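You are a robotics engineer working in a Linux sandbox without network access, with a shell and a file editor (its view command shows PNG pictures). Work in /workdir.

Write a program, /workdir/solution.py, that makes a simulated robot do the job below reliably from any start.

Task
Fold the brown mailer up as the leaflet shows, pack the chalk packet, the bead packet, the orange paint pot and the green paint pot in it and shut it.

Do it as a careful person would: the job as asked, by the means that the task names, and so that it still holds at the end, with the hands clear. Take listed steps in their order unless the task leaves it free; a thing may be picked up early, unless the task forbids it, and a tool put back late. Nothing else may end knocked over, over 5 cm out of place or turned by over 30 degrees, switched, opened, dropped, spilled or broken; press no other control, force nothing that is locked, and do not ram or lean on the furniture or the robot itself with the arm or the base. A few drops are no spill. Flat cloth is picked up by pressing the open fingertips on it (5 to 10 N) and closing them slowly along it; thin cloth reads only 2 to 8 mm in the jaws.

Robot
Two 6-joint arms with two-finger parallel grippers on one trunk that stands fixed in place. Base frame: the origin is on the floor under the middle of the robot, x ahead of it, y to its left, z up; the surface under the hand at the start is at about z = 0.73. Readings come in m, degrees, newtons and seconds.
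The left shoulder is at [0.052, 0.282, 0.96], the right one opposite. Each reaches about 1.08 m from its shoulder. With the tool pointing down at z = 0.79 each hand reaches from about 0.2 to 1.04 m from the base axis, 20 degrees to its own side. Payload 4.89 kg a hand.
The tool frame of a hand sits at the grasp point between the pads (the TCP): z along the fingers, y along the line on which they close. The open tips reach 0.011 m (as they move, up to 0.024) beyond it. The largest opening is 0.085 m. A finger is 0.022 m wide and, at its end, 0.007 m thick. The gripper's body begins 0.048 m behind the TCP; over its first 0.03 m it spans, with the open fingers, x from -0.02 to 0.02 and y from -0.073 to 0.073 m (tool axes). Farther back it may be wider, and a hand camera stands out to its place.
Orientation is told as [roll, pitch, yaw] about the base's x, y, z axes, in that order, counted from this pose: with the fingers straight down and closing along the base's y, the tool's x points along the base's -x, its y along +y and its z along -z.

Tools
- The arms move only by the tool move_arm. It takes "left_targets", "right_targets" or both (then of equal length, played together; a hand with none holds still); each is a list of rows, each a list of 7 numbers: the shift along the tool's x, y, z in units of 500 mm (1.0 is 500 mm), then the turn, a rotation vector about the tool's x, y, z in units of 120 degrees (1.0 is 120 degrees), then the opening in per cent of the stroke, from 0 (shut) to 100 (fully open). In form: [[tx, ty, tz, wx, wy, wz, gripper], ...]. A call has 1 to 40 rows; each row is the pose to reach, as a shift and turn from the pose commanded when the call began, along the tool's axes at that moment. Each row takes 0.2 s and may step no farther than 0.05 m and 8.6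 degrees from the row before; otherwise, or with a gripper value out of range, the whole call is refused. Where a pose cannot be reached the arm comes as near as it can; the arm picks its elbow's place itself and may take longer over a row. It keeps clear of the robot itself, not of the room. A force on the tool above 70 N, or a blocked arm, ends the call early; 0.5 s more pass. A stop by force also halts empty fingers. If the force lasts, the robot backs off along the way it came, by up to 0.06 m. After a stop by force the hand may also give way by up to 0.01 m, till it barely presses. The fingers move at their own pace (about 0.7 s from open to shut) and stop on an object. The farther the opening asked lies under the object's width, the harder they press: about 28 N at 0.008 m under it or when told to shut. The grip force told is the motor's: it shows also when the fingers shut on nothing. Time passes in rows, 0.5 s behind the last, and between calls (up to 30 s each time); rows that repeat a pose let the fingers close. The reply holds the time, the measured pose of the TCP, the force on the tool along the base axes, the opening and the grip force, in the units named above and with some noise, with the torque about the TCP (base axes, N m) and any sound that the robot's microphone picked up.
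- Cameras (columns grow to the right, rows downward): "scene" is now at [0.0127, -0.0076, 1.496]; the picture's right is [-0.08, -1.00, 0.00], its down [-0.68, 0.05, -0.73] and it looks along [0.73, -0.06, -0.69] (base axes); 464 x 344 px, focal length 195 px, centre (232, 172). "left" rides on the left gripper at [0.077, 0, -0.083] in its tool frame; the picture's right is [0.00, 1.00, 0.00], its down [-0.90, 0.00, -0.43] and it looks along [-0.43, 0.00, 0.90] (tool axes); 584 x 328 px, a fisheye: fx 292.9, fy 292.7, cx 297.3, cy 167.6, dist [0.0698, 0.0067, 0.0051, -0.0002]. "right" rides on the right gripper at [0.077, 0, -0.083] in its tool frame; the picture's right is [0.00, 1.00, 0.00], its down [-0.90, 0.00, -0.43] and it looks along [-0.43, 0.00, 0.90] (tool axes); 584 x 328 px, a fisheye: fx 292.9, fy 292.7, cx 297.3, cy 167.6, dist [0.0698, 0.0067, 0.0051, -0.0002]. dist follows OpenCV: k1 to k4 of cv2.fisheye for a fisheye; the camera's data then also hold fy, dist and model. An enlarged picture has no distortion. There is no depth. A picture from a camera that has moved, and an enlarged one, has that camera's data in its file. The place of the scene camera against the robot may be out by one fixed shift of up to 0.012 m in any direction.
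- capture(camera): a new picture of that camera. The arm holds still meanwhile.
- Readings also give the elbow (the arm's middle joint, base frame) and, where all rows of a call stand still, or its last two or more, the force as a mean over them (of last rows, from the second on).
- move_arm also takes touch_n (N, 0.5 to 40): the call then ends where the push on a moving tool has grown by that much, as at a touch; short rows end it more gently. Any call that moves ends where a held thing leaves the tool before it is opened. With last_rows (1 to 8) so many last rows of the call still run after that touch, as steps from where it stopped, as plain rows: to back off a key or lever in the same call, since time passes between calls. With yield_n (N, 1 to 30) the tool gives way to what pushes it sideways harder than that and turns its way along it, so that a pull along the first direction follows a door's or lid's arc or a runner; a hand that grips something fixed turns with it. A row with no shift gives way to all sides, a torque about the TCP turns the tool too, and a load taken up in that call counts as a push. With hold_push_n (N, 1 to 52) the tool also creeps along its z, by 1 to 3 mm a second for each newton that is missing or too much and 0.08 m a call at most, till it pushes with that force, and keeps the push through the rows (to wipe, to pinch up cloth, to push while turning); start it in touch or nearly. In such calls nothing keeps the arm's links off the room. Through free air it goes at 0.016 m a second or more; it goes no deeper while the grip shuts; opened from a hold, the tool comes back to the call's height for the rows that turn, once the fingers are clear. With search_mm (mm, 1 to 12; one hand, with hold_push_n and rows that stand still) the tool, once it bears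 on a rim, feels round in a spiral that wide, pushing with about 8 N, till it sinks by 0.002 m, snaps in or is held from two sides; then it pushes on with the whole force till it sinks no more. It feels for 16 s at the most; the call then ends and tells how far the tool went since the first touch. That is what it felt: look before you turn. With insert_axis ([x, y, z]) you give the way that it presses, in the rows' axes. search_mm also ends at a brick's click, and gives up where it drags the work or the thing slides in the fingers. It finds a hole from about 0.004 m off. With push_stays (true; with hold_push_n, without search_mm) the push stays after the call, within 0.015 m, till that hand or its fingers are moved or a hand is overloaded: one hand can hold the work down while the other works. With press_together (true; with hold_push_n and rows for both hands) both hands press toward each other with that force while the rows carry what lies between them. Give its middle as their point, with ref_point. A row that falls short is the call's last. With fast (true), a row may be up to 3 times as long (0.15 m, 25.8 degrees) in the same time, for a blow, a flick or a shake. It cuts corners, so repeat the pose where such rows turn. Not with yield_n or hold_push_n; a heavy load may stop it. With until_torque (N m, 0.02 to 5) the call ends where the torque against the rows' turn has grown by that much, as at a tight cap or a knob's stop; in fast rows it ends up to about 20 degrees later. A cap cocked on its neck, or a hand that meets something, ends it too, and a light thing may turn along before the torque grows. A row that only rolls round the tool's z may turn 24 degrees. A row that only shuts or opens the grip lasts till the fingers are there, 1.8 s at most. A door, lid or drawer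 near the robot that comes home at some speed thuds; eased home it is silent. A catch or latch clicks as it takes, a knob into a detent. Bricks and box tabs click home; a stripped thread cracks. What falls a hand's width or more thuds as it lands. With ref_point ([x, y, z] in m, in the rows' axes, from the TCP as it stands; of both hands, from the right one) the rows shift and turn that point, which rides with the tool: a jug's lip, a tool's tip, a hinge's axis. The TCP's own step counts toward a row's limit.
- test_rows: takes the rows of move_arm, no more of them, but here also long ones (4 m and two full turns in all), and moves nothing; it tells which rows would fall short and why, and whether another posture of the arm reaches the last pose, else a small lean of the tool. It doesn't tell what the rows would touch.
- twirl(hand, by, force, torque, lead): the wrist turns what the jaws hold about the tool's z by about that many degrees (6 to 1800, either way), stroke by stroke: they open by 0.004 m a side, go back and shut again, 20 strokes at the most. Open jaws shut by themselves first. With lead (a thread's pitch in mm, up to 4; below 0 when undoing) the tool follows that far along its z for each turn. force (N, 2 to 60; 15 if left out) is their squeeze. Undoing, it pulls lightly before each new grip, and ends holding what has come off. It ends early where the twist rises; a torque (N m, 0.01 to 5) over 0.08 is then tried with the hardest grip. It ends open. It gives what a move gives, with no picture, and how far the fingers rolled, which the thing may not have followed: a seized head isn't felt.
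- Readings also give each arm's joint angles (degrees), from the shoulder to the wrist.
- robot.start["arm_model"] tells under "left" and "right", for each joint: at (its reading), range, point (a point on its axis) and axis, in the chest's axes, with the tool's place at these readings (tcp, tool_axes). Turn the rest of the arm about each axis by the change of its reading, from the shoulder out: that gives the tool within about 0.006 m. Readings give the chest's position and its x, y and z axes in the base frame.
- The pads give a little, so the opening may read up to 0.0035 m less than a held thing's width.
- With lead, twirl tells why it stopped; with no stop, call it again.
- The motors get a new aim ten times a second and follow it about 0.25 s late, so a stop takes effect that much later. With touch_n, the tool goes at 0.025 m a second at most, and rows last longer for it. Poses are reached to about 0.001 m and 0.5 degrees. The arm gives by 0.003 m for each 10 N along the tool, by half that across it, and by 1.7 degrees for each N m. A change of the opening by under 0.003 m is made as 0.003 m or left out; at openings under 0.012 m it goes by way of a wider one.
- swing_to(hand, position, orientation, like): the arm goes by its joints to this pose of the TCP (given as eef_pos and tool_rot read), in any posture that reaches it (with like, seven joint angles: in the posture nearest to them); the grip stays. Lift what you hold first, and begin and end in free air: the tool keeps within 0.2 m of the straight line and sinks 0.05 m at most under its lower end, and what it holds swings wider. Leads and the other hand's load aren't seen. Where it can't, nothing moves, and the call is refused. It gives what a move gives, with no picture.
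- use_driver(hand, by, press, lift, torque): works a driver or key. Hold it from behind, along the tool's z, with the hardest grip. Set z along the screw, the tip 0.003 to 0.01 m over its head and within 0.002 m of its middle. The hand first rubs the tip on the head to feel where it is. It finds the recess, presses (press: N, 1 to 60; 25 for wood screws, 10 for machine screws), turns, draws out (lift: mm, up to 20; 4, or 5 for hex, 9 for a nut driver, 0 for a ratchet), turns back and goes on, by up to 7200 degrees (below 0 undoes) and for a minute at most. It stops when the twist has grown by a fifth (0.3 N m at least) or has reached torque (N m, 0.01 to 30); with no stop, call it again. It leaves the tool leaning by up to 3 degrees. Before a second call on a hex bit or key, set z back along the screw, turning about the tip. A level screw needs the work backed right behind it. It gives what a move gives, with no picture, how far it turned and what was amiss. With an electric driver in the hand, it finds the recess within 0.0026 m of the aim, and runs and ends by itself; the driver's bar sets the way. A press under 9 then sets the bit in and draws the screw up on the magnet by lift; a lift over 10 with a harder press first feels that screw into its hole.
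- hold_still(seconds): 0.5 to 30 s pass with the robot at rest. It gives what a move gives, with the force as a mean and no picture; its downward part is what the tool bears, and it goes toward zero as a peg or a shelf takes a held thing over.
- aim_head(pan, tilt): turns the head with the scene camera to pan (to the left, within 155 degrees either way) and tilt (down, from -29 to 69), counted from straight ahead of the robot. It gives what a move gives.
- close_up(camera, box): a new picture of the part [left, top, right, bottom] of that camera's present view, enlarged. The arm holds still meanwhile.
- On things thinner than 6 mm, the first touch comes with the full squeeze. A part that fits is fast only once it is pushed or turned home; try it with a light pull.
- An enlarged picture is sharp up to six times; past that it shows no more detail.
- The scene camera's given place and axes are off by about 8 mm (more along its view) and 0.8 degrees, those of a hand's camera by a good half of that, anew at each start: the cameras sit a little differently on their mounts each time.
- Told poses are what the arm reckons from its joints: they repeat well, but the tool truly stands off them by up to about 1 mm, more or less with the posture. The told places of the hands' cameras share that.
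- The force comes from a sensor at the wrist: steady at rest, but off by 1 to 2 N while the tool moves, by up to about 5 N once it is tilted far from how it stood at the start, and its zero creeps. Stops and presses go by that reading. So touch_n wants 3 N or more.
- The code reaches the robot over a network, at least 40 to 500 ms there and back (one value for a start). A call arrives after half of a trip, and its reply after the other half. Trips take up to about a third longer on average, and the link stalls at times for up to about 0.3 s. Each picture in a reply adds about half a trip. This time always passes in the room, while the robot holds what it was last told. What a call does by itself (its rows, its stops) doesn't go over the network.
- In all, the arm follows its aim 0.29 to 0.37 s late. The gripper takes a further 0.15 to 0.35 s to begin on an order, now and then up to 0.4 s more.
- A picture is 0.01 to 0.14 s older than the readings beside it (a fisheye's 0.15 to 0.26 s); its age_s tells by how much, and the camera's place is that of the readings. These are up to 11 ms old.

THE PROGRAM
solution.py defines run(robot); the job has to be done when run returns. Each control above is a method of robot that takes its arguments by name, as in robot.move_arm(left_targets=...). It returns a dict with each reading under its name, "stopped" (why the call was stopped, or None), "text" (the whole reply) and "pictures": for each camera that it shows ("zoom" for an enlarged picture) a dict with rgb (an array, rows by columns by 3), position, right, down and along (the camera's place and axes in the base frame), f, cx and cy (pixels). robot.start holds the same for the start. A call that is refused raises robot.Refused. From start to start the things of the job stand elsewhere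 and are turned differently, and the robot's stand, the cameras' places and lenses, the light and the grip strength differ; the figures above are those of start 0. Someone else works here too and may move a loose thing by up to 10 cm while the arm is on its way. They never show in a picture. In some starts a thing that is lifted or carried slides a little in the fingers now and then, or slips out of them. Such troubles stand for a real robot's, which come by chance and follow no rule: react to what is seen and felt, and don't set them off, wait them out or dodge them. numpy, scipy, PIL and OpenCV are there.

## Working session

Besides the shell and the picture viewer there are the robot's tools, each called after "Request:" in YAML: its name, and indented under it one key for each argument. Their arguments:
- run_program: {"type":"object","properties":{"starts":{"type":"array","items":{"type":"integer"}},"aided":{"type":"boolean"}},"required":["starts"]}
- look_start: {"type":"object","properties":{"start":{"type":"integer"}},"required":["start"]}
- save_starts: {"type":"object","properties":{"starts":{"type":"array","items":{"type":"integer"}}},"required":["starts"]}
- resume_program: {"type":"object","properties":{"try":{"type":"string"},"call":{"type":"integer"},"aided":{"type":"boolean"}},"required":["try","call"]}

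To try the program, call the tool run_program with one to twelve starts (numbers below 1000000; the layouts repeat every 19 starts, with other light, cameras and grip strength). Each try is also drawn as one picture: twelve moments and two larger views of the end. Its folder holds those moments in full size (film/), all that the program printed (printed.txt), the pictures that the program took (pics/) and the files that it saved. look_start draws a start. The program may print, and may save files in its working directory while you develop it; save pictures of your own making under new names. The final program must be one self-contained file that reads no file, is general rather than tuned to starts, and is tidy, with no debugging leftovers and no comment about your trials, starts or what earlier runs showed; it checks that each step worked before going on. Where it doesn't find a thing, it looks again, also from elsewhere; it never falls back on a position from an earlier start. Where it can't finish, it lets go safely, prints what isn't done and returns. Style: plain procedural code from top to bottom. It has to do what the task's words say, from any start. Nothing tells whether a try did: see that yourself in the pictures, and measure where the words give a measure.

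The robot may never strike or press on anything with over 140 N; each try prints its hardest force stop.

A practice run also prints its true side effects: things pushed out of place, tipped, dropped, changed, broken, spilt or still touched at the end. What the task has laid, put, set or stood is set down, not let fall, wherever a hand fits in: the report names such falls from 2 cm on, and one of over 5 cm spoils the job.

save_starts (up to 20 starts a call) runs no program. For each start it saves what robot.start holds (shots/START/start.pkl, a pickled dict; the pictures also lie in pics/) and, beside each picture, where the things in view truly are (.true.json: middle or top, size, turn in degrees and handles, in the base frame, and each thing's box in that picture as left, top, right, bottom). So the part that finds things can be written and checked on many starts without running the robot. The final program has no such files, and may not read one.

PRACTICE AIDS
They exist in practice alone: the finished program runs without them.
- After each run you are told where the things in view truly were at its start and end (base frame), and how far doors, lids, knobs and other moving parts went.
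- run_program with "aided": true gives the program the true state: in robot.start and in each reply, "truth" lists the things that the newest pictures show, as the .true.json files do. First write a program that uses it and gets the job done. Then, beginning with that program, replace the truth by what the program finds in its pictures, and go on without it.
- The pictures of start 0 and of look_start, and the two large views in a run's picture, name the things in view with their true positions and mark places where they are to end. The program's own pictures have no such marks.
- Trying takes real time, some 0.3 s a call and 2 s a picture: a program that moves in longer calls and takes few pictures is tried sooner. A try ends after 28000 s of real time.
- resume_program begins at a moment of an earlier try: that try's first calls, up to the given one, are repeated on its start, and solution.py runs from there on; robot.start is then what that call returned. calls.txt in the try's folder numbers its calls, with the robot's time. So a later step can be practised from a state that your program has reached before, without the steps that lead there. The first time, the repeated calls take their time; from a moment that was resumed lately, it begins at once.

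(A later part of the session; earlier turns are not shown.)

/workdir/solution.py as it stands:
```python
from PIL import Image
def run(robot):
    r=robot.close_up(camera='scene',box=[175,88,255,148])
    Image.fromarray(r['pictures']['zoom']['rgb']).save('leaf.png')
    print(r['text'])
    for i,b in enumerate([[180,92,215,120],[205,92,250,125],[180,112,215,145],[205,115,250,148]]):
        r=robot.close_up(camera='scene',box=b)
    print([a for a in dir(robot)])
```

View /tmp/all.png

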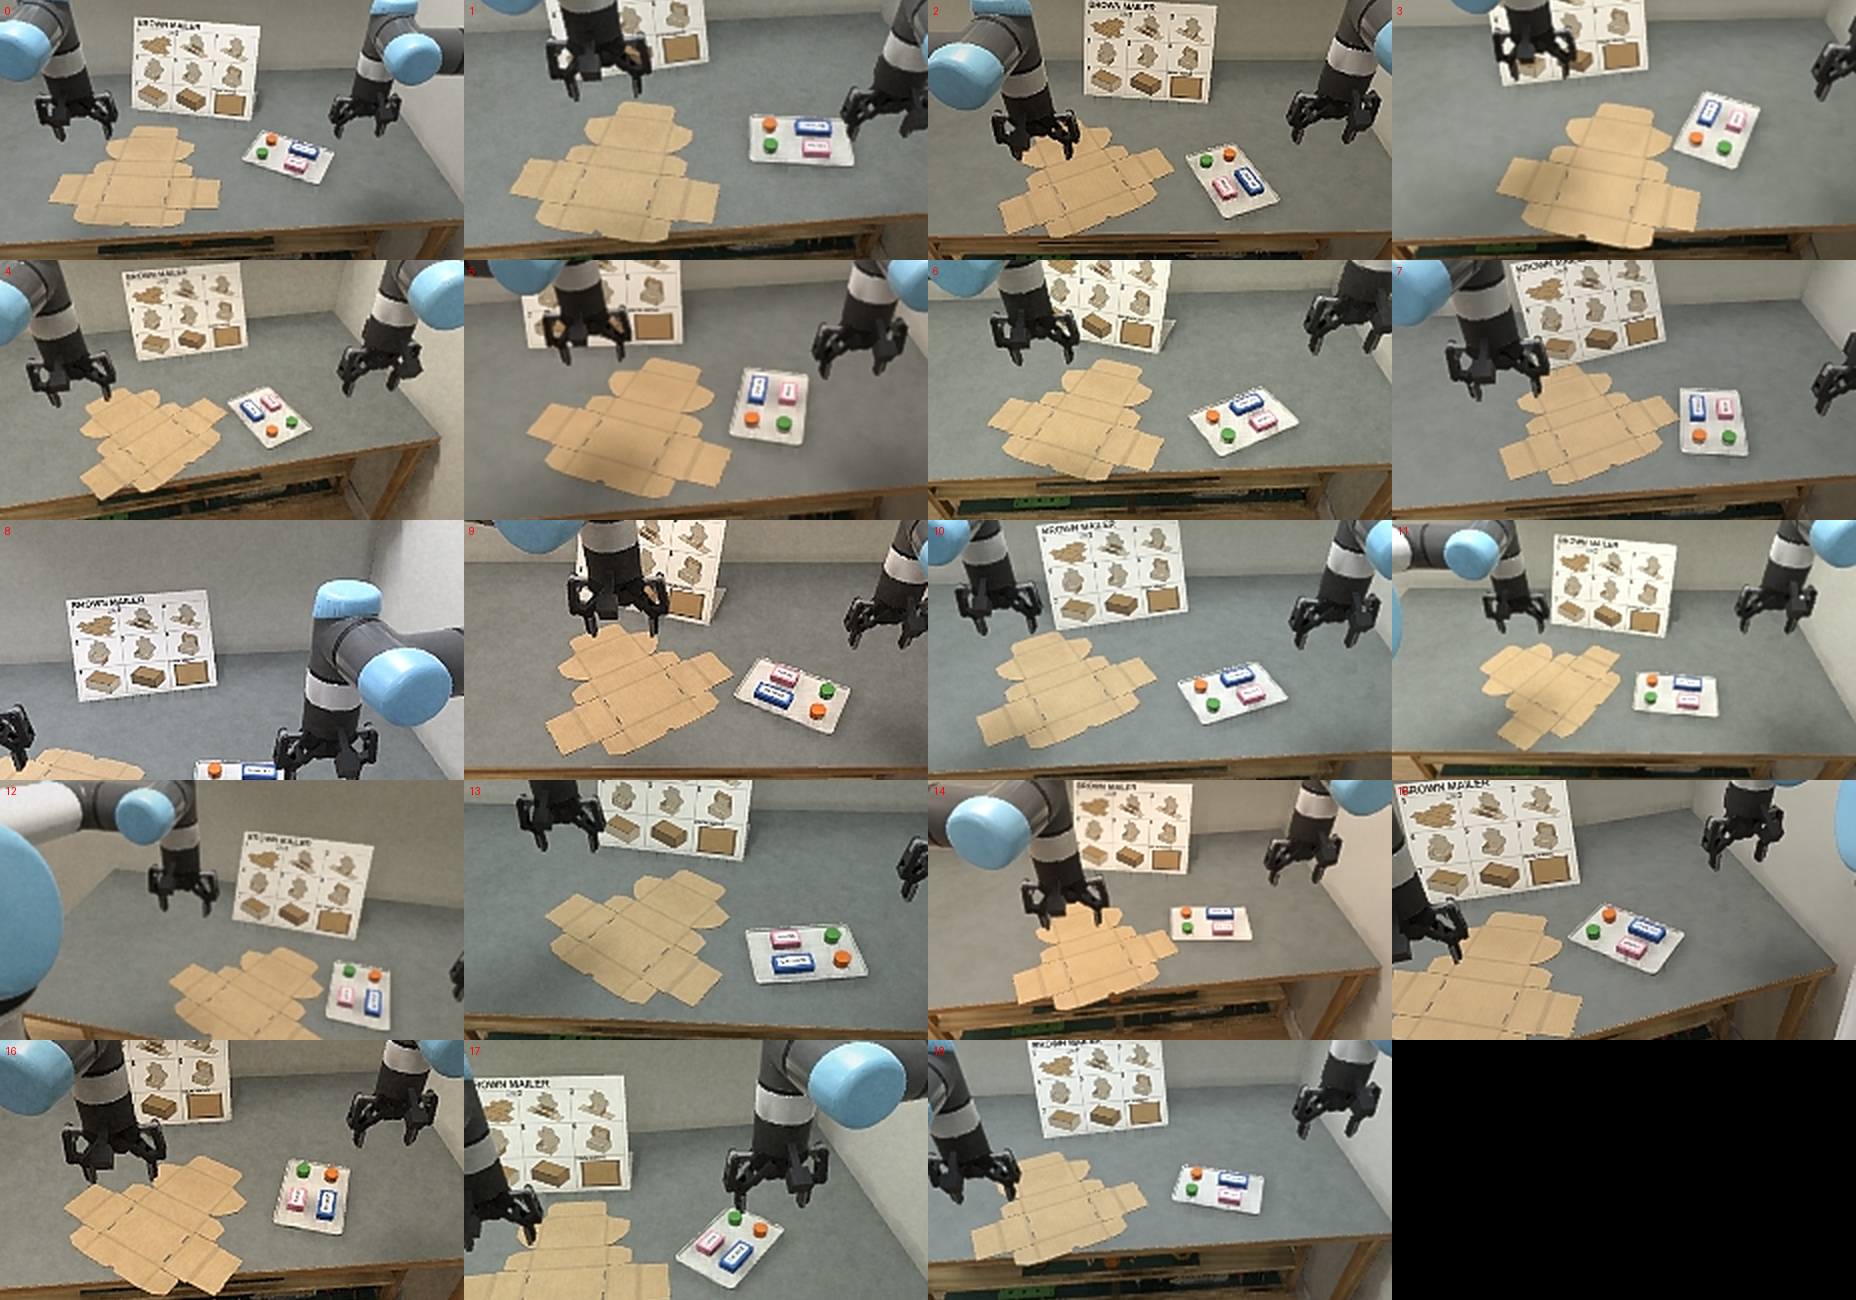

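Request:
run_program:
  starts: [0]
  aided: true

```text
start 0: the program ran to its end; ended at 2 s after 5 calls; force stops 0; side effects: none; picture: runs/002_start0/film.png
truly, at the start (base frame, m): brown mailer middle [0.772, 0.201, 0.731], turned -97.0 degrees; chalk packet middle [0.897, -0.291, 0.744], turned 149.0 degrees; brown mailer inside top [0.776, 0.2, 0.733], turned -97.0 degrees; bead packet middle [0.836, -0.254, 0.745], turned 149.0 degrees; orange paint pot middle [0.952, -0.199, 0.746], turned 149.0 degrees; green paint pot middle [0.891, -0.162, 0.746], turned 149.0 degrees; brown mailer front wall middle [0.681, 0.211, 0.731], turned to 0.0 degrees (shut 90.0, open 0.0); brown mailer left front ear middle [0.695, 0.324, 0.731], turned to -0.0 degrees (shut 90.0, open 0.0); brown mailer left outer wall middle [0.786, 0.323, 0.731], turned to -0.0 degrees (shut 90.0, open 0.0); brown mailer right front ear middle [0.669, 0.098, 0.731], turned to -0.0 degrees (shut 90.0, open 0.0); goods tray middle [0.885, -0.242, 0.736], turned 149.0 degrees; brown mailer left wall top middle [0.79, 0.359, 0.731], turned to 0.0 degrees (shut 90.0, open 0.0); brown mailer left inner wall middle [0.794, 0.394, 0.731], turned to 0.0 degrees (shut 90.0, open 0.0); brown mailer right outer wall middle [0.757, 0.078, 0.731], turned to -0.0 degrees (shut 90.0, open 0.0); brown mailer back wall middle [0.863, 0.19, 0.731], turned to -0.0 degrees (shut 90.0, open 0.0); brown mailer left back ear middle [0.874, 0.303, 0.731], turned to 0.0 degrees (shut 90.0, open 0.0)
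truly, at the end (base frame, m): brown mailer middle [0.772, 0.201, 0.731], turned -97.0 degrees; chalk packet middle [0.897, -0.291, 0.744], turned 149.0 degrees; brown mailer inside top [0.776, 0.2, 0.733], turned -97.0 degrees; bead packet middle [0.836, -0.254, 0.745], turned 149.0 degrees; orange paint pot middle [0.952, -0.199, 0.746], turned 149.0 degrees; green paint pot middle [0.891, -0.162, 0.746], turned 149.0 degrees; brown mailer front wall middle [0.681, 0.211, 0.731], turned to 0.0 degrees (shut 90.0, open 0.0); brown mailer left front ear middle [0.695, 0.324, 0.731], turned to -0.0 degrees (shut 90.0, open 0.0); brown mailer left outer wall middle [0.786, 0.323, 0.731], turned to -0.0 degrees (shut 90.0, open 0.0); brown mailer right front ear middle [0.669, 0.098, 0.731], turned to -0.0 degrees (shut 90.0, open 0.0); goods tray middle [0.885, -0.242, 0.736], turned 149.0 degrees; brown mailer left wall top middle [0.79, 0.359, 0.731], turned to 0.0 degrees (shut 90.0, open 0.0); brown mailer left inner wall middle [0.794, 0.394, 0.731], turned to 0.0 degrees (shut 90.0, open 0.0); brown mailer right outer wall middle [0.757, 0.078, 0.731], turned to -0.0 degrees (shut 90.0, open 0.0); brown mailer back wall middle [0.863, 0.19, 0.731], turned to -0.0 degrees (shut 90.0, open 0.0); brown mailer left back ear middle [0.874, 0.303, 0.731], turned to 0.0 degrees (shut 90.0, open 0.0)
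truly, parts that move: brown mailer front wall turns from 90 (shut) to 0 (open) degrees: 0 at the start, 0 to 0 on the way, 0 at the end; brown mailer left front ear turns from 90 (shut) to 0 (open) degrees: -0 at the start, -0 to -0 on the way, -0 at the end; brown mailer left outer wall turns from 90 (shut) to 0 (open) degrees: -0 at the start, -0 to -0 on the way, -0 at the end; brown mailer right front ear turns from 90 (shut) to 0 (open) degrees: -0 at the start, -0 to -0 on the way, -0 at the end; brown mailer left wall top turns from 90 (shut) to 0 (open) degrees: 0 at the start, 0 to 0 on the way, 0 at the end; brown mailer left inner wall turns from 90 (shut) to 0 (open) degrees: 0 at the start, 0 to 0 on the way, 0 at the end; brown mailer right outer wall turns from 90 (shut) to 0 (open) degrees: -0 at the start, -0 to -0 on the way, -0 at the end; brown mailer back wall turns from 90 (shut) to 0 (open) degrees: -0 at the start, -0 to -0 on the way, -0 at the end
5.73 times; it has an f, cx and cy of its own
['Refused', '__class__', '__delattr__', '__dict__', '__dir__', '__doc__', '__eq__', '__firstlineno__', '__format__', '__ge__', '__getattr__', '__getattribute__', '__getstate__', '__gt__', '__hash__', '__init__', '__init_subclass__', '__le__', '__lt__', '__module__', '__ne__', '__new__', '__reduce__', '__reduce_ex__', '__repr__', '__setattr__', '__sizeof__', '__static_attributes__', '__str__', '__subclasshook__', '__weakref__', '_answer', '_n', 'start']
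```

```bash
cd /workdir; ls -R runs; cat runs/002_start0/calls.txt; python3 -c "
from PIL import Image
im=Image.open('runs/002_start0/leaf.png'); print(im.size); im.resize((im.width*3,im.height*3),Image.LANCZOS).save('/tmp/a.png')
im=Image.open('shots/8/pics/000_scene.png'); im.resize((im.width*3,im.height*3),Image.LANCZOS).save('/tmp/b.png')"
```

```text
runs:
002_start0

runs/002_start0:
calls.txt
film
film.png
leaf.png
pics
printed.txt
solution.py

runs/002_start0/film:
00_0s.png
01_0s.png
02_0s.png
03_0s.png
04_0s.png
05_0s.png
06_2s.png
07_2s.png
08_2s.png
09_2s.png
10_2s.png
11_2s.png

runs/002_start0/pics:
000_left.json
000_left.png
000_right.json
000_right.png
000_scene.json
000_scene.png
001_zoom.json
001_zoom.png
002_zoom.json
002_zoom.png
003_zoom.json
003_zoom.png
004_zoom.json
004_zoom.png
005_zoom.json
005_zoom.png
1 0.1 s close_up
2 0.5 s close_up
3 0.9 s close_up
4 1.2 s close_up
5 1.5 s close_up
(464, 344)
```

View /tmp/a.png

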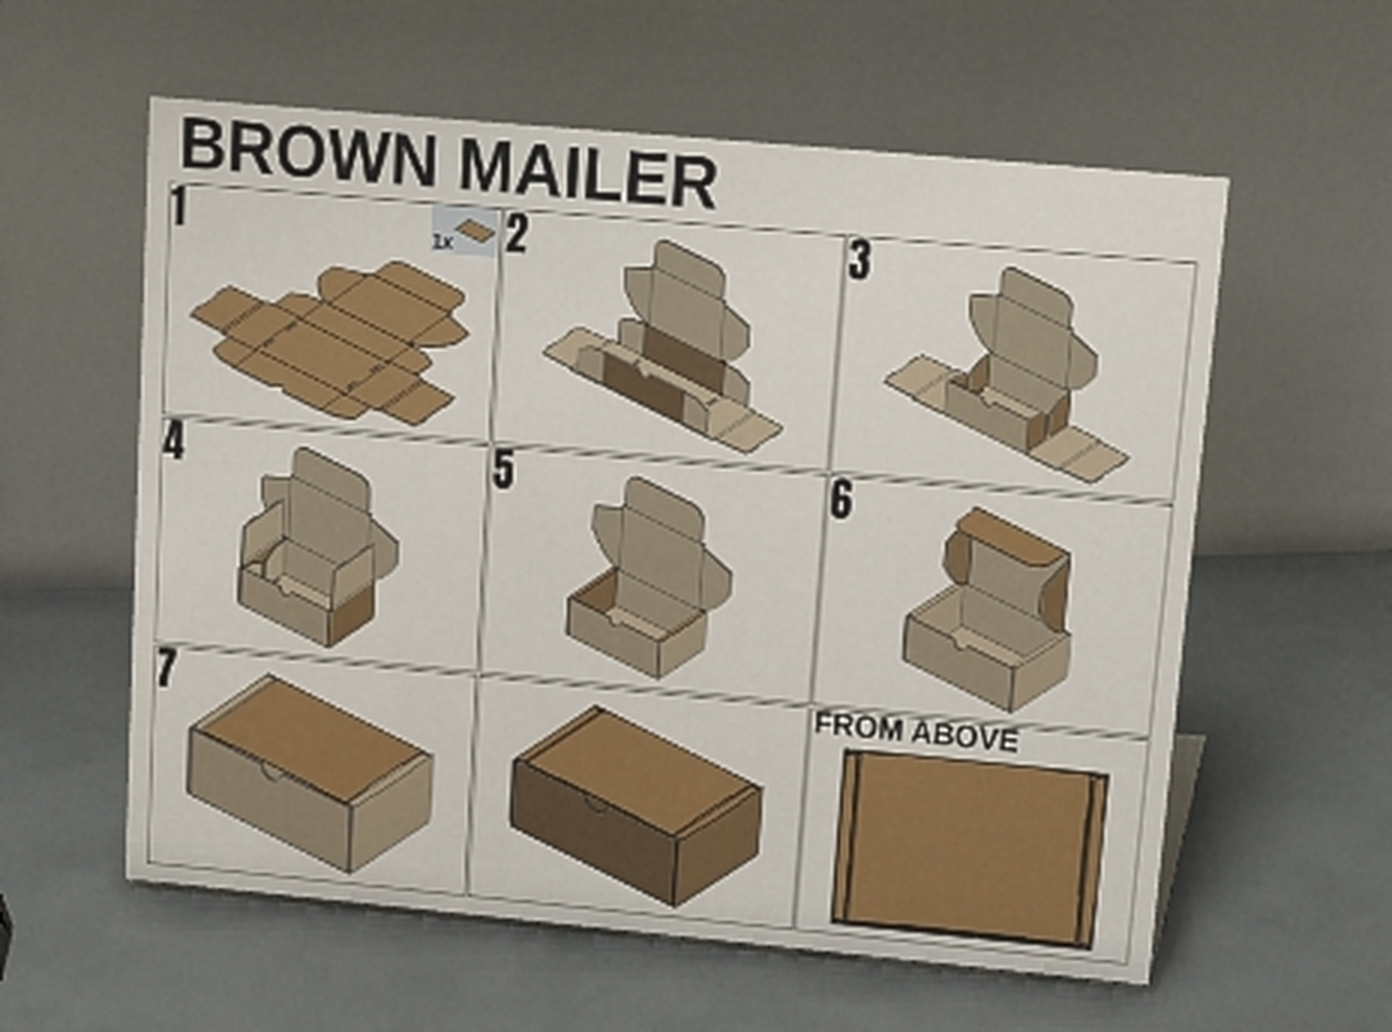

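View /tmp/b.png

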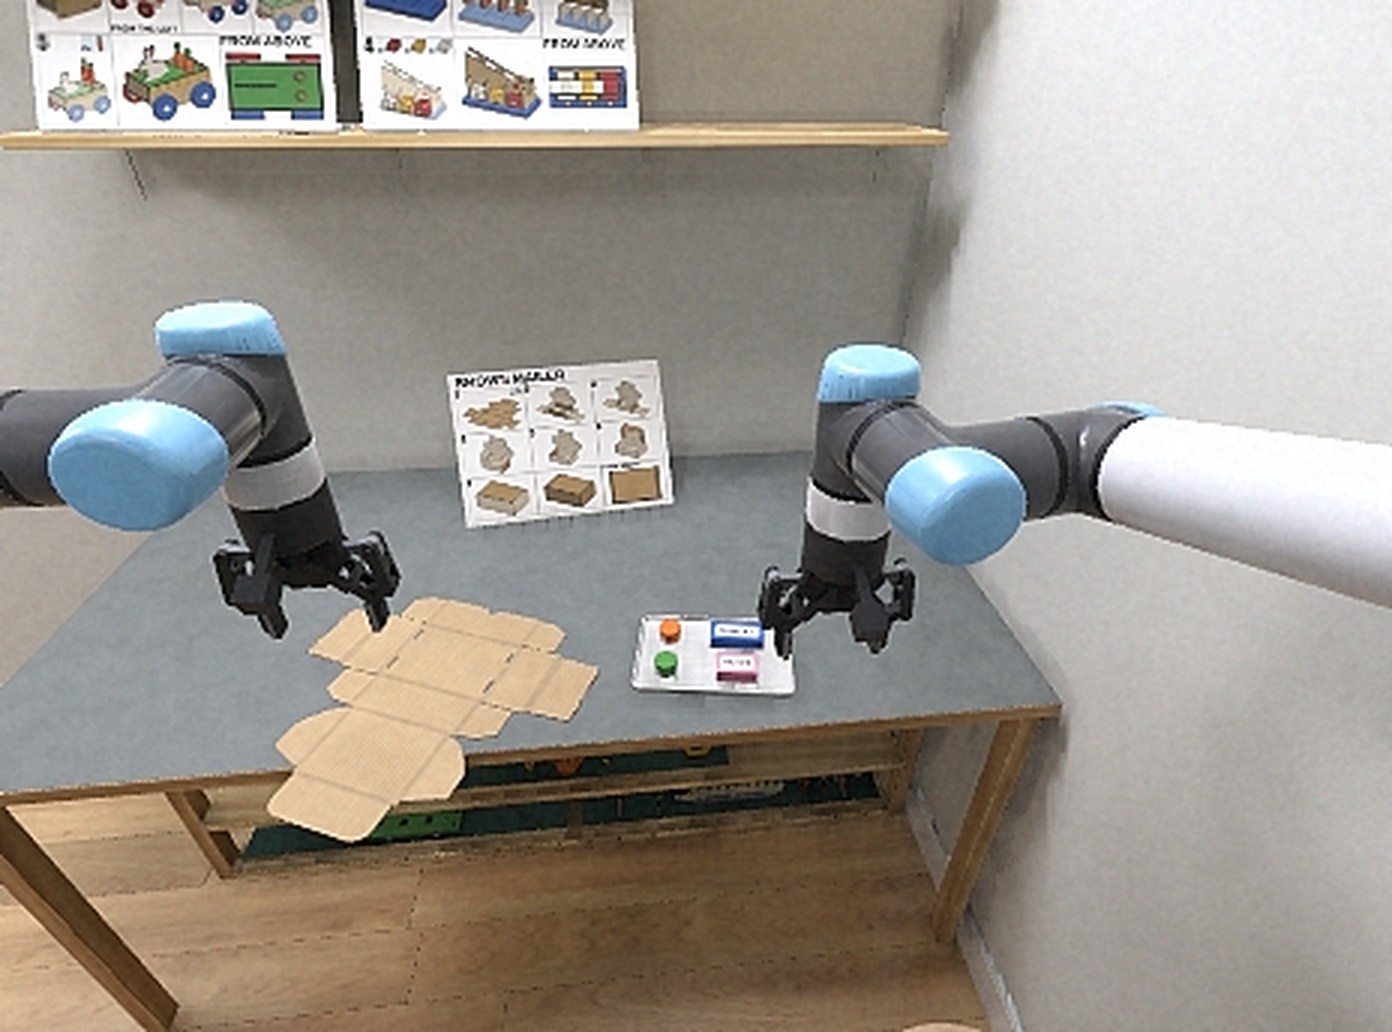

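```bash
mkdir -p /workdir/dev; cd /workdir/dev; cat > lib.py <<'E'
import numpy as np, cv2, json, pickle, time
from scipy.spatial.transform import Rotation as Rot
np.set_printoptions(precision=4, suppress=True, linewidth=200)
R0 = np.diag([-1., 1., -1.])
S = {}
def A(*a): return np.array(a, float)
def unit(v): v=np.asarray(v,float); return v/np.linalg.norm(v)
def rv(v): return Rot.from_rotvec(np.radians(np.asarray(v,float))).as_matrix()
def Rx(a): return rv([a,0,0])
def Ry(a): return rv([0,a,0])
def Rz(a): return rv([0,0,a])
def rpy(r): return Rot.from_euler('xyz', r, degrees=True).as_matrix() @ R0
def to_rpy(R): return Rot.from_matrix(R @ R0).as_euler('xyz', degrees=True)
def meas(h, r=None):
    r = r or S['r']
    return np.array(r[h+'_eef_pos'],float), rpy(r[h+'_tool_rot'])
def force(h): return np.array(S['r'][h+'_wrist_force'],float)
def init(robot, grip=None):
    S['robot']=robot; S['r']=robot.start; S['n']=0
    for h in ('left','right'):
        p,R=meas(h); S[h]=(p,R,min(100,robot.start[h+'_gripper_width']/0.085*100) if grip is None else grip[h])
def sync(h):
    p,R=meas(h); S[h]=(p,R,S[h][2])
def interp(a,b,t):
    w=Rot.from_matrix(a[1].T@b[1]).as_rotvec()
    return (a[0]+(b[0]-a[0])*t, a[1]@Rot.from_rotvec(w*t).as_matrix(), a[2]+(b[2]-a[2])*t)
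def nsteps(a,b,v,w):
    return int(max(1,np.ceil(np.linalg.norm(b[0]-a[0])/(v*0.2)-1e-6),np.ceil(np.degrees(Rot.from_matrix(a[1].T@b[1]).magnitude())/(w*0.2)-1e-6)))
def go(left=None,right=None,v=0.15,w=40,hold=0,**kw):
    """left/right: lists of waypoints (p,R,g); None entries keep"""
    ways={h:(W if isinstance(W,list) else [W]) for h,W in (('left',left),('right',right)) if W is not None}
    n=max(len(W) for W in ways.values())
    cur={h:S[h] for h in ways}; rows={h:[] for h in ways}
    for i in range(n):
        nxt={}
        for h,W in ways.items():
            t=W[i] if i<len(W) else cur[h]
            nxt[h]=tuple(cur[h][k] if t[k] is None else t[k] for k in range(3))
        m=max(nsteps(cur[h],nxt[h],v,w) for h in ways)
        for h in ways: rows[h]+=[interp(cur[h],nxt[h],(k+1)/m) for k in range(m)]
        cur=nxt
    for h in ways: rows[h]+=[rows[h][-1]]*hold
    return play(rows,**kw)
def play(rows,**kw):
    n=len(next(iter(rows.values())))
    for i in range(0,n,40):
        args={}
        for h,W in rows.items():
            p0,Q,_=S[h]
            args[h+'_targets']=[[*(Q.T@(p-p0)/0.5).tolist(),*(np.degrees(Rot.from_matrix(Q.T@R).as_rotvec())/120).tolist(),float(np.clip(g,0,100))] for p,R,g in W[i:i+40]]
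        r=S['robot'].move_arm(**args,**kw); S['r']=r; S['n']+=1
        for h,W in rows.items(): S[h]=W[i:i+40][-1]
        if r['stopped'] or 'hold_push_n' in kw:
            for h in rows: sync(h)
            if r['stopped']: break
    return r
def call(name,**kw):
    r=getattr(S['robot'],name)(**kw); S['n']+=1
    if 'left_eef_pos' in r: S['r']=r
    return r
def st(tag=''):
    r=S['r']; o=f"[{S['n']}] {tag} t={r['time']:.1f}"
    for h in ('left','right'):
        p,R=meas(h); q=toL(p) if 'M' in S else p
        o+=f" | {h[0].upper()} {np.round(q*1000,1)} e={np.round((p-S[h][0])*1000,1)} F={force(h)} w={r[h+'_gripper_width']*1000:.1f}"
    if r['stopped']: o+=' STOP '+str(r['stopped'])
    for k in r:
        if 'sound' in k and r[k]: o+=f' {k}={r[k]}'
    print(o)
def things(r): 
    t=r.get('truth') or []
    if isinstance(t,dict): t=t.get('things',t)
    return {x['name']:x for x in t}
def setM(c,yaw):
    S['M']=(A(c[0],c[1],0.73),Rz(yaw))
def toW(q): return S['M'][0]+S['M'][1]@np.asarray(q,float)
def toL(p): return S['M'][1].T@(np.asarray(p,float)-S['M'][0])
def angles(r):
    T=things(r); ab=lambda n:''.join(w[0] for w in n.split()[2:]).upper()
    return {n[13:]:t['now'] for n,t in T.items() if 'now' in t}
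E
cat > mk.sh <<'E'
#!/bin/bash
cd /workdir/dev; cat lib.py "$@" > ../solution.py
E
chmod +x mk.sh
cat > e1.py <<'E'
def run(robot):
    init(robot)
    T=things(robot.start); m=T['brown mailer']; setM(m['centre'],m['yaw']+90)
    t0=time.time()
    # camera straight down above blank
    Rc=S['M'][1]@Ry(25.5)@R0
    cam=toW([0.07,0,0.36]); p=cam-Rc@A(0.077,0,-0.083)
    r=go(left=(p,Rc,100)); st(); print(r.keys(), time.time()-t0, r['pictures'].keys()); print(r['text'])
    r=call('capture',camera='left'); print(r.keys()); print(r['text']); print(json.dumps(r['truth']))
    for b in ([150,20,300,105],[290,20,440,105],[100,90,250,175],[220,90,370,175],[340,90,490,175],[150,160,300,245],[290,160,440,245],[200,230,400,328]):
        call('close_up',camera='left',box=b)
    # look at the left gripper from right hand
    go(left=(A(0.65,0.1,0.95),R0,100))
    Rr=Rx(90)@Rz(90)@Ry(25.5)@R0
    Rr=Rx(90)@Rz(90)@R0
    print(Rr)
    go(right=(A(0.65,-0.12,0.97),Rr,100)); st()
    call('capture',camera='right')
    go(left=(None,Rz(90)@R0,100));call('capture',camera='right')
    go(left=(None,None,0),hold=5);call('capture',camera='right'); st()
    go(left=(None,R0,0),hold=5);call('capture',camera='right'); st()
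E
./mk.sh e1.py
```

```text
(no output)
```

Request:
run_program:
  starts: [0]
  aided: true

```text
start 0: the program ran to its end; ended at 25 s after 19 calls; force stops 0; side effects: none; picture: runs/003_start0/film.png
truly, at the start (base frame, m): brown mailer middle [0.772, 0.201, 0.731], turned -97.0 degrees; chalk packet middle [0.897, -0.291, 0.744], turned 149.0 degrees; brown mailer inside top [0.776, 0.2, 0.733], turned -97.0 degrees; bead packet middle [0.836, -0.254, 0.745], turned 149.0 degrees; orange paint pot middle [0.952, -0.199, 0.746], turned 149.0 degrees; green paint pot middle [0.891, -0.162, 0.746], turned 149.0 degrees; brown mailer front wall middle [0.681, 0.211, 0.731], turned to 0.0 degrees (shut 90.0, open 0.0); brown mailer left front ear middle [0.695, 0.324, 0.731], turned to -0.0 degrees (shut 90.0, open 0.0); brown mailer left outer wall middle [0.786, 0.323, 0.731], turned to -0.0 degrees (shut 90.0, open 0.0); brown mailer right front ear middle [0.669, 0.098, 0.731], turned to -0.0 degrees (shut 90.0, open 0.0); goods tray middle [0.885, -0.242, 0.736], turned 149.0 degrees; brown mailer left wall top middle [0.79, 0.359, 0.731], turned to 0.0 degrees (shut 90.0, open 0.0); brown mailer left inner wall middle [0.794, 0.394, 0.731], turned to 0.0 degrees (shut 90.0, open 0.0); brown mailer right outer wall middle [0.757, 0.078, 0.731], turned to -0.0 degrees (shut 90.0, open 0.0); brown mailer back wall middle [0.863, 0.19, 0.731], turned to -0.0 degrees (shut 90.0, open 0.0); brown mailer left back ear middle [0.874, 0.303, 0.731], turned to 0.0 degrees (shut 90.0, open 0.0)
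truly, at the end (base frame, m): brown mailer middle [0.772, 0.201, 0.731], turned -97.0 degrees; chalk packet middle [0.897, -0.291, 0.744], turned 149.0 degrees; brown mailer inside top [0.776, 0.2, 0.733], turned -97.0 degrees; bead packet middle [0.836, -0.254, 0.745], turned 149.0 degrees; orange paint pot middle [0.952, -0.199, 0.746], turned 149.0 degrees; green paint pot middle [0.891, -0.162, 0.746], turned 149.0 degrees; brown mailer right front ear middle [0.669, 0.098, 0.731], turned to -0.0 degrees (shut 90.0, open 0.0); brown mailer front wall middle [0.681, 0.211, 0.731], turned to 0.0 degrees (shut 90.0, open 0.0); brown mailer right outer wall middle [0.757, 0.078, 0.731], turned to -0.0 degrees (shut 90.0, open 0.0); brown mailer right wall top middle [0.753, 0.042, 0.731], turned to 0.0 degrees (shut 90.0, open 0.0); brown mailer right inner wall middle [0.749, 0.007, 0.731], turned to 0.0 degrees (shut 90.0, open 0.0); brown mailer left front ear middle [0.695, 0.324, 0.731], turned to -0.0 degrees (shut 90.0, open 0.0); brown mailer right back ear middle [0.848, 0.077, 0.731], turned to 0.0 degrees (shut 90.0, open 0.0); brown mailer back wall middle [0.863, 0.19, 0.731], turned to -0.0 degrees (shut 90.0, open 0.0); brown mailer left outer wall middle [0.786, 0.323, 0.731], turned to -0.0 degrees (shut 90.0, open 0.0); goods tray middle [0.885, -0.242, 0.736], turned 149.0 degrees
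truly, parts that move: brown mailer front wall turns from 90 (shut) to 0 (open) degrees: 0 at the start, 0 to 0 on the way, 0 at the end; brown mailer left front ear turns from 90 (shut) to 0 (open) degrees: -0 at the start, -0 to -0 on the way, -0 at the end; brown mailer left outer wall turns from 90 (shut) to 0 (open) degrees: -0 at the start, -0 to -0 on the way, -0 at the end; brown mailer right front ear turns from 90 (shut) to 0 (open) degrees: -0 at the start, -0 to -0 on the way, -0 at the end; brown mailer left wall top turns from 90 (shut) to 0 (open) degrees: 0 at the start, 0 to 0 on the way, 0 at the end; brown mailer left inner wall turns from 90 (shut) to 0 (open) degrees: 0 at the start, 0 to 0 on the way, 0 at the end; brown mailer right outer wall turns from 90 (shut) to 0 (open) degrees: -0 at the start, -0 to -0 on the way, -0 at the end; brown mailer back wall turns from 90 (shut) to 0 (open) degrees: -0 at the start, -0 to -0 on the way, -0 at the end
: [0.863, 0.19, 0.731], "moves": "turns", "axis": [-0.11, -0.99, 0.0], "pivot": [0.83, 0.194, 0.731], "now": -0.0, "shut_open": [90.0, 0.0]}, {"name": "brown mailer left back ear", "centre": [0.874, 0.303, 0.731], "handles": [[0.873, 0.324, 0.731]], "moves": "turns", "axis": [0.99, -0.11, 0.0], "pivot": [0.873, 0.277, 0.731], "now": 0.0, "shut_open": [90.0, 0.0]}, {"name": "brown mailer left outer wall", "centre": [0.786, 0.323, 0.731], "moves": "turns", "axis": [0.99, -0.11, 0.0], "pivot": [0.782, 0.291, 0.731], "now": -0.0, "shut_open": [90.0, 0.0]}, {"name": "brown mailer right back ear", "centre": [0.848, 0.077, 0.731], "handles": [[0.842, 0.057, 0.731]], "moves": "turns", "axis": [-0.99, 0.11, 0.0], "pivot": [0.853, 0.103, 0.731], "now": 0.0, "shut_open": [90.0, 0.0]}, {"name": "brown mailer lid",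 "centre": [0.952, 0.18, 0.731], "moves": "turns", "axis": [-0.11, -0.99, 0.0], "pivot": [0.895, 0.187, 0.731], "now": -0.0, "shut_open": [90.0, 0.0]}, {"name": "brown mailer front wall", "centre": [0.681, 0.211, 0.731], "moves": "turns", "axis": [0.11, 0.99, 0.0], "pivot": [0.713, 0.208, 0.731], "now": 0.0, "shut_open": [90.0, 0.0]}, {"name": "brown mailer right outer wall", "centre": [0.757, 0.078, 0.731], "moves": "turns", "axis": [-0.99, 0.11, 0.0], "pivot": [0.761, 0.111, 0.731], "now": -0.0, "shut_open": [90.0, 0.0]}, {"name": "brown mailer left wall top", "centre": [0.79, 0.359, 0.731], "moves": "turns", "axis": [0.99, -0.11, 0.0], "pivot": [0.789, 0.356, 0.731], "now": 0.0, "shut_open": [90.0, 0.0]}, {"name": "brown mailer left lid wing", "centre": [0.964, 0.283, 0.731], "handles": [[0.979, 0.305, 0.731]], "moves": "turns", "axis": [0.99, -0.11, 0.0], "pivot": [0.959, 0.259, 0.731], "now": 0.0, "shut_open": [90.0, 0.0]}, {"name": "brown mailer left front ear", "centre": [0.695, 0.324, 0.731], "handles": [[0.701, 0.344, 0.731]], "moves": "turns", "axis": [0.99, -0.11, 0.0], "pivot": [0.69, 0.298, 0.731], "now": -0.0, "shut_open": [90.0, 0.0]}]
[[-0. -1.  0.]
 [-0.  0.  1.]
 [-1.  0. -0.]]
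[12]  t=12.6 | L [-155.9 -112.   202. ] e=[-46.4   8.8 -18. ] F=[0.8 0.3 0.2] w=85.1 | R [ -81.4 -334.   240.2] e=[ 0.5 -0.6  0.2] F=[ 0.3 -4.7 -0.7] w=85.1
[17]  t=19.9 | L [-156.1 -112.1  202.1] e=[-46.6   8.8 -17.9] F=[ 0.5  0.3 -0.2] w=0.0 | R [ -82.1 -334.1  240.4] e=[-0.2 -0.6  0.4] F=[ 0.5 -4.9 -1. ] w=85.1
[19]  t=24.6 | L [-156.  -112.2  202.1] e=[-46.5   8.6 -17.9] F=[0.3 0.1 0.5] w=0.0 | R [ -82.1 -334.1  240.4] e=[-0.2 -0.6  0.4] F=[ 0.5 -5.1 -0.9] w=85.1
```

```bash
cd /workdir; cut -c1-1500 runs/003_start0/printed.txt | grep -v '^\[{' | head -70; ls runs/003_start0/pics; cat runs/003_start0/calls.txt
```

```text
[1]  t=2.4 | L [ 48.3   8.8 259.1] e=[-54.   15.5   7.2] F=[-0.6 -0.1  0.4] w=85.1 | R [ -18.8 -549.3  239.8] e=[-0.2 -0.3  0.1] F=[-0.4  0.3 -0.1] w=85.1
dict_keys(['stopped', 'text', 'time', 'left_eef_pos', 'left_tool_rot', 'left_wrist_force', 'left_wrist_torque', 'left_gripper_width', 'left_finger_force', 'left_joint angles', 'left_elbow', 'left hand out of reach, approached as far as the arm can', 'right_eef_pos', 'right_tool_rot', 'right_wrist_force', 'right_wrist_torque', 'right_gripper_width', 'right_finger_force', 'right_joint angles', 'right_elbow', "left joints allow a turn about the tool's z of", 'chest position', 'chest axes', 'head pan, tilt', 'truth', 'pictures']) 2.3439040184020996 dict_keys([])
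time: 2.4
left_eef_pos: [0.821, 0.2039, 0.9891]
left_tool_rot: [0.3, 18.8, -5.3]
left_wrist_force: [-0.6, -0.1, 0.4]
left_wrist_torque: [0.02, -0.11, -0.02]
left_gripper_width: 0.0851
left_finger_force: 0.1
left_joint angles: [6.1, 66.6, 0.0, 5.4, 53.2, 90.1, 0.8]
left_elbow: [0.4469, 0.3719, 1.129]
left hand out of reach, approached as far as the arm can: row 7 (row 7: joint 3 at its end (1 is at the shoulder); short by 0.029 m and 3.0 degrees)
right_eef_pos: [0.6864, -0.3419, 0.9698]
right_tool_rot: [0.0, 0.0, 0.0]
right_wrist_force: [-0.4, 0.3, -0.1]
right_wrist_torque: [-0.02, -0.06, 0.0]
right_gripper_width: 0.0851
right_finger_force: 0.1
right_joint angles: [-5.1, 21.1, 0.0, 90.6, 111.6, 90.0, -5.2]
right_elbow: [0.213, -0.427, 1.3568]
left joints allow a turn about the tool's z of: [170.0, -170.0]
chest position: [0.0, 0.0, 0.96]
chest axes: [[1.0, -0.0001, 0.0001], [0.0001, 1.0, 0.0], [-0.0001, 0.0, 1.0]]
head pan, tilt: [-4.4, 43.3]
dict_keys(['stopped', 'text', 'taken', 'truth', 'pictures'])
taken
[[-0. -1.  0.]
 [-0.  0.  1.]
 [-1.  0. -0.]]
[12]  t=12.6 | L [-155.9 -112.   202. ] e=[-46.4   8.8 -18. ] F=[0.8 0.3 0.2] w=85.1 | R [ -81.4 -334.   240.2] e=[ 0.5 -0.6  0.2] F=[ 0.3 -4.7 -0.7] w=85.1
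[17]  t=19.9 | L [-156.1 -112.1  202.1] e=[-46.6   8.8 -17.9] F=[ 0.5  0.3 -0.2] w=0.0 | R [ -82.1 -334.1  240.4] e=[-0.2 -0.6  0.4] F=[ 0.5 -4.9 -1. ] w=85.1
[19]  t=24.6 | L [-156.  -112.2  202.1] e=[-46.5   8.6 -17.9] F=[0.3 0.1 0.5] w=0.0 | R [ -82.1 -334.1  240.4] e=[-0.2 -0.6  0.4] F=[ 0.5 -5.1 -0.9] w=85.1
000_left.json
000_left.png
000_right.json
000_right.png
000_scene.json
000_scene.png
002_left.json
002_left.png
003_zoom.json
003_zoom.png
004_zoom.json
004_zoom.png
005_zoom.json
005_zoom.png
006_zoom.json
006_zoom.png
007_zoom.json
007_zoom.png
008_zoom.json
008_zoom.png
009_zoom.json
009_zoom.png
010_zoom.json
010_zoom.png
015_right.json
015_right.png
017_right.json
017_right.png
020_right.json
020_right.png
022_right.json
022_right.png
1 2.4 s move_arm
2 2.6 s capture
3 2.9 s close_up
4 3.3 s close_up
5 3.6 s close_up
6 4.0 s close_up
7 4.3 s close_up
8 4.6 s close_up
9 5.0 s close_up
10 5.3 s close_up
11 8.3 s move_arm
12 12.6 s move_arm
13 12.8 s capture
14 16.4 s move_arm
15 16.7 s capture
16 19.9 s move_arm
17 20.1 s capture
18 24.6 s move_arm
19 24.8 s capture
```

View /workdir/runs/003_start0/film.png

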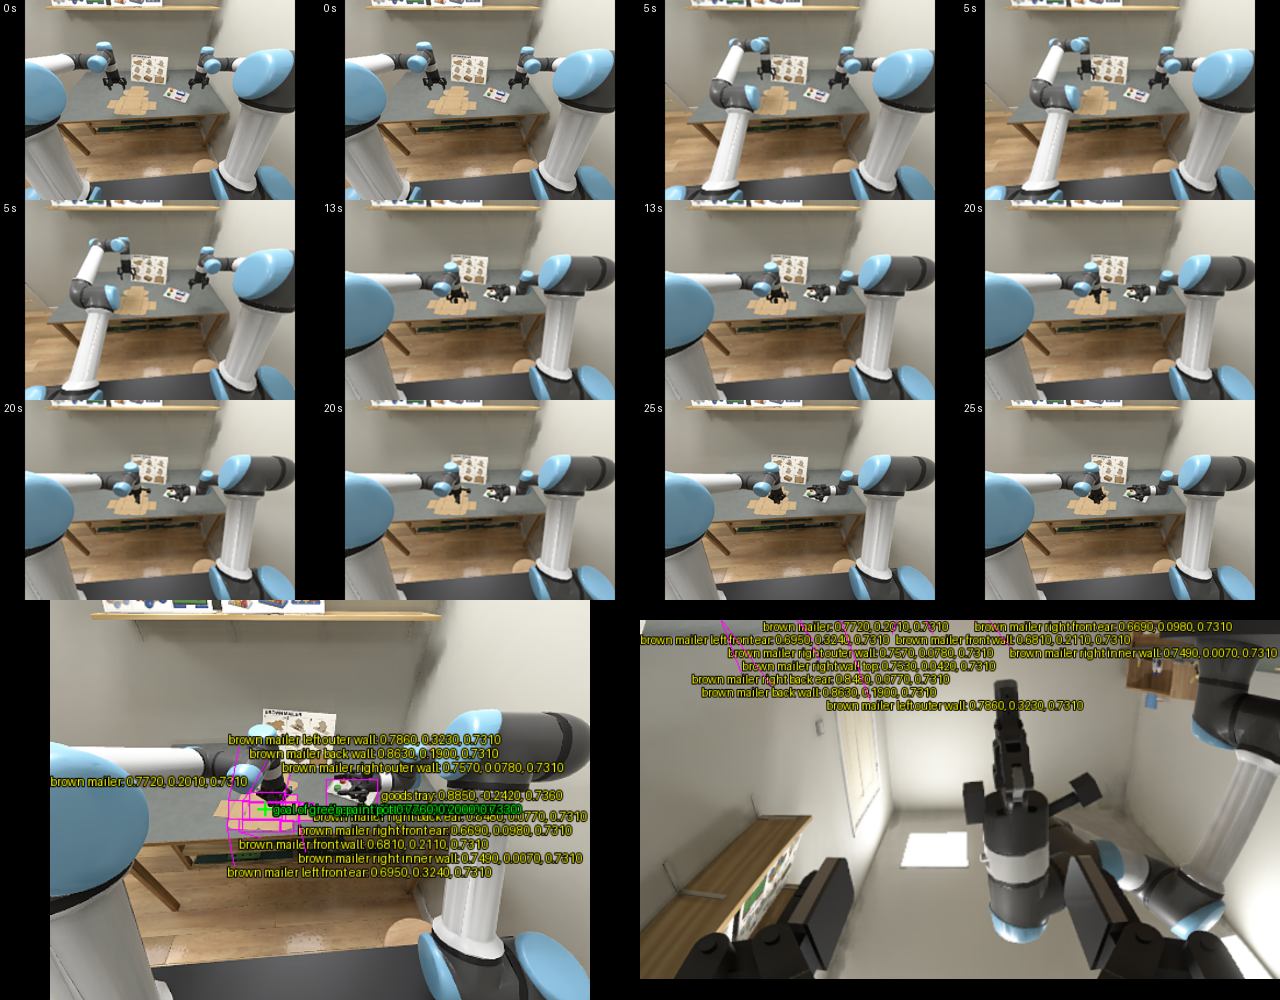

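```bash
cd /workdir; cat > dev/vis.py <<'E'
import numpy as np, cv2, json, glob, sys
from PIL import Image
def load(path):
    c=json.load(open(path.replace('.png','.json'))); c={k:(np.array(v) if isinstance(v,list) else v) for k,v in c.items()}
    c['rgb']=np.array(Image.open(path).convert('RGB')); return c
def project(c,P):
    d=np.asarray(P,float)-c['position']; x,y,z=d@c['right'],d@c['down'],d@c['along']
    if c.get('model')=='fisheye':
        r=np.hypot(x,y)+1e-12; th=np.arctan2(r,z); k=c['dist']; t2=th*th
        s=th*(1+t2*(k[0]+t2*(k[1]+t2*(k[2]+t2*k[3]))))/r
        return np.stack([c['cx']+c['f']*x*s,c['cy']+c['fy']*y*s],-1)
    z=np.maximum(z,1e-6)
    return np.stack([c['cx']+c['f']*x/z,c['cy']+c['f']*y/z],-1)
def rect(c,o,ex,ey,w,h,res):
    u,v=np.meshgrid(np.arange(w),np.arange(h)); P=o+u[...,None]*res*np.array(ex)+v[...,None]*res*np.array(ey)
    m=project(c,P).astype(np.float32)-0.5
    ok=(m[...,0]>=0)&(m[...,1]>=0)&(m[...,0]<c['rgb'].shape[1]-1)&(m[...,1]<c['rgb'].shape[0]-1)
    return cv2.remap(c['rgb'],m[...,0],m[...,1],cv2.INTER_CUBIC),ok
def grid(im,x0,y0,sx,sy,step=10):
    # x0,y0 mm at pixel 0; sx, sy mm per px
    im=im.copy(); H,W=im.shape[:2]; ov=im.copy()
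    for x in range(-500,501,step):
        u=int(round((x-x0)/sx))
        if 0<=u<W:
            cv2.line(ov,(u,0),(u,H),(255,0,0) if x%50==0 else (0,0,255),1)
            if x%(2*step)==0: cv2.putText(im,str(x),(u-10,12),0,0.4,(255,255,0)); cv2.putText(ov,str(x),(u-10,12),0,0.4,(255,255,0))
        v=int(round((x-y0)/sy))
        if 0<=v<H:
            cv2.line(ov,(0,v),(W,v),(255,0,0) if x%50==0 else (0,0,255),1)
            if x%(2*step)==0: cv2.putText(im,str(x),(0,v+4),0,0.4,(255,255,0)); cv2.putText(ov,str(x),(0,v+4),0,0.4,(255,255,0))
    return cv2.addWeighted(im,0.8,ov,0.2,0)
def montage(paths,cols,out,scale=1.0,flip=False):
    ims=[Image.open(p).convert('RGB') if isinstance(p,str) else Image.fromarray(p) for p in paths]
    ims=[i.resize((int(i.width*scale),int(i.height*scale)),Image.LANCZOS) for i in ims]
    w=max(i.width for i in ims);h=max(i.height for i in ims)
    M=Image.new('RGB',(w*cols,h*((len(ims)+cols-1)//cols)))
    for k,i in enumerate(ims): M.paste(i,((k%cols)*w,(k//cols)*h))
    M.save(out)
E
cd dev; python3 - <<'E'
from vis import *
from lib import Rz
R=Rz(-6.5); c0=np.array([0.7717,0.201,0.7327]); res=0.00035
o=c0+R@np.array([0.32,0.24,0]); ex=R@[0,-1,0]; ey=R@[-1,0,0]
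W,H=int(.48/res),int(.46/res)
im,ok=rect(load('../runs/003_start0/pics/002_left.png'),o,ex,ey,W,H,res)
for i in range(3,11):
    a,ok=rect(load(f'../runs/003_start0/pics/{i:03d}_zoom.png'),o,ex,ey,W,H,res); ok&=a.sum(2)>150; im[ok]=a[ok]
Image.fromarray(grid(im,240,320,-.35,-.35)).save('/tmp/a.png')
montage([f'../runs/003_start0/pics/{i:03d}_right.png' for i in (15,17,20,22)],2,'/tmp/b.png',1.5)
E
```

```text
(no output)
```

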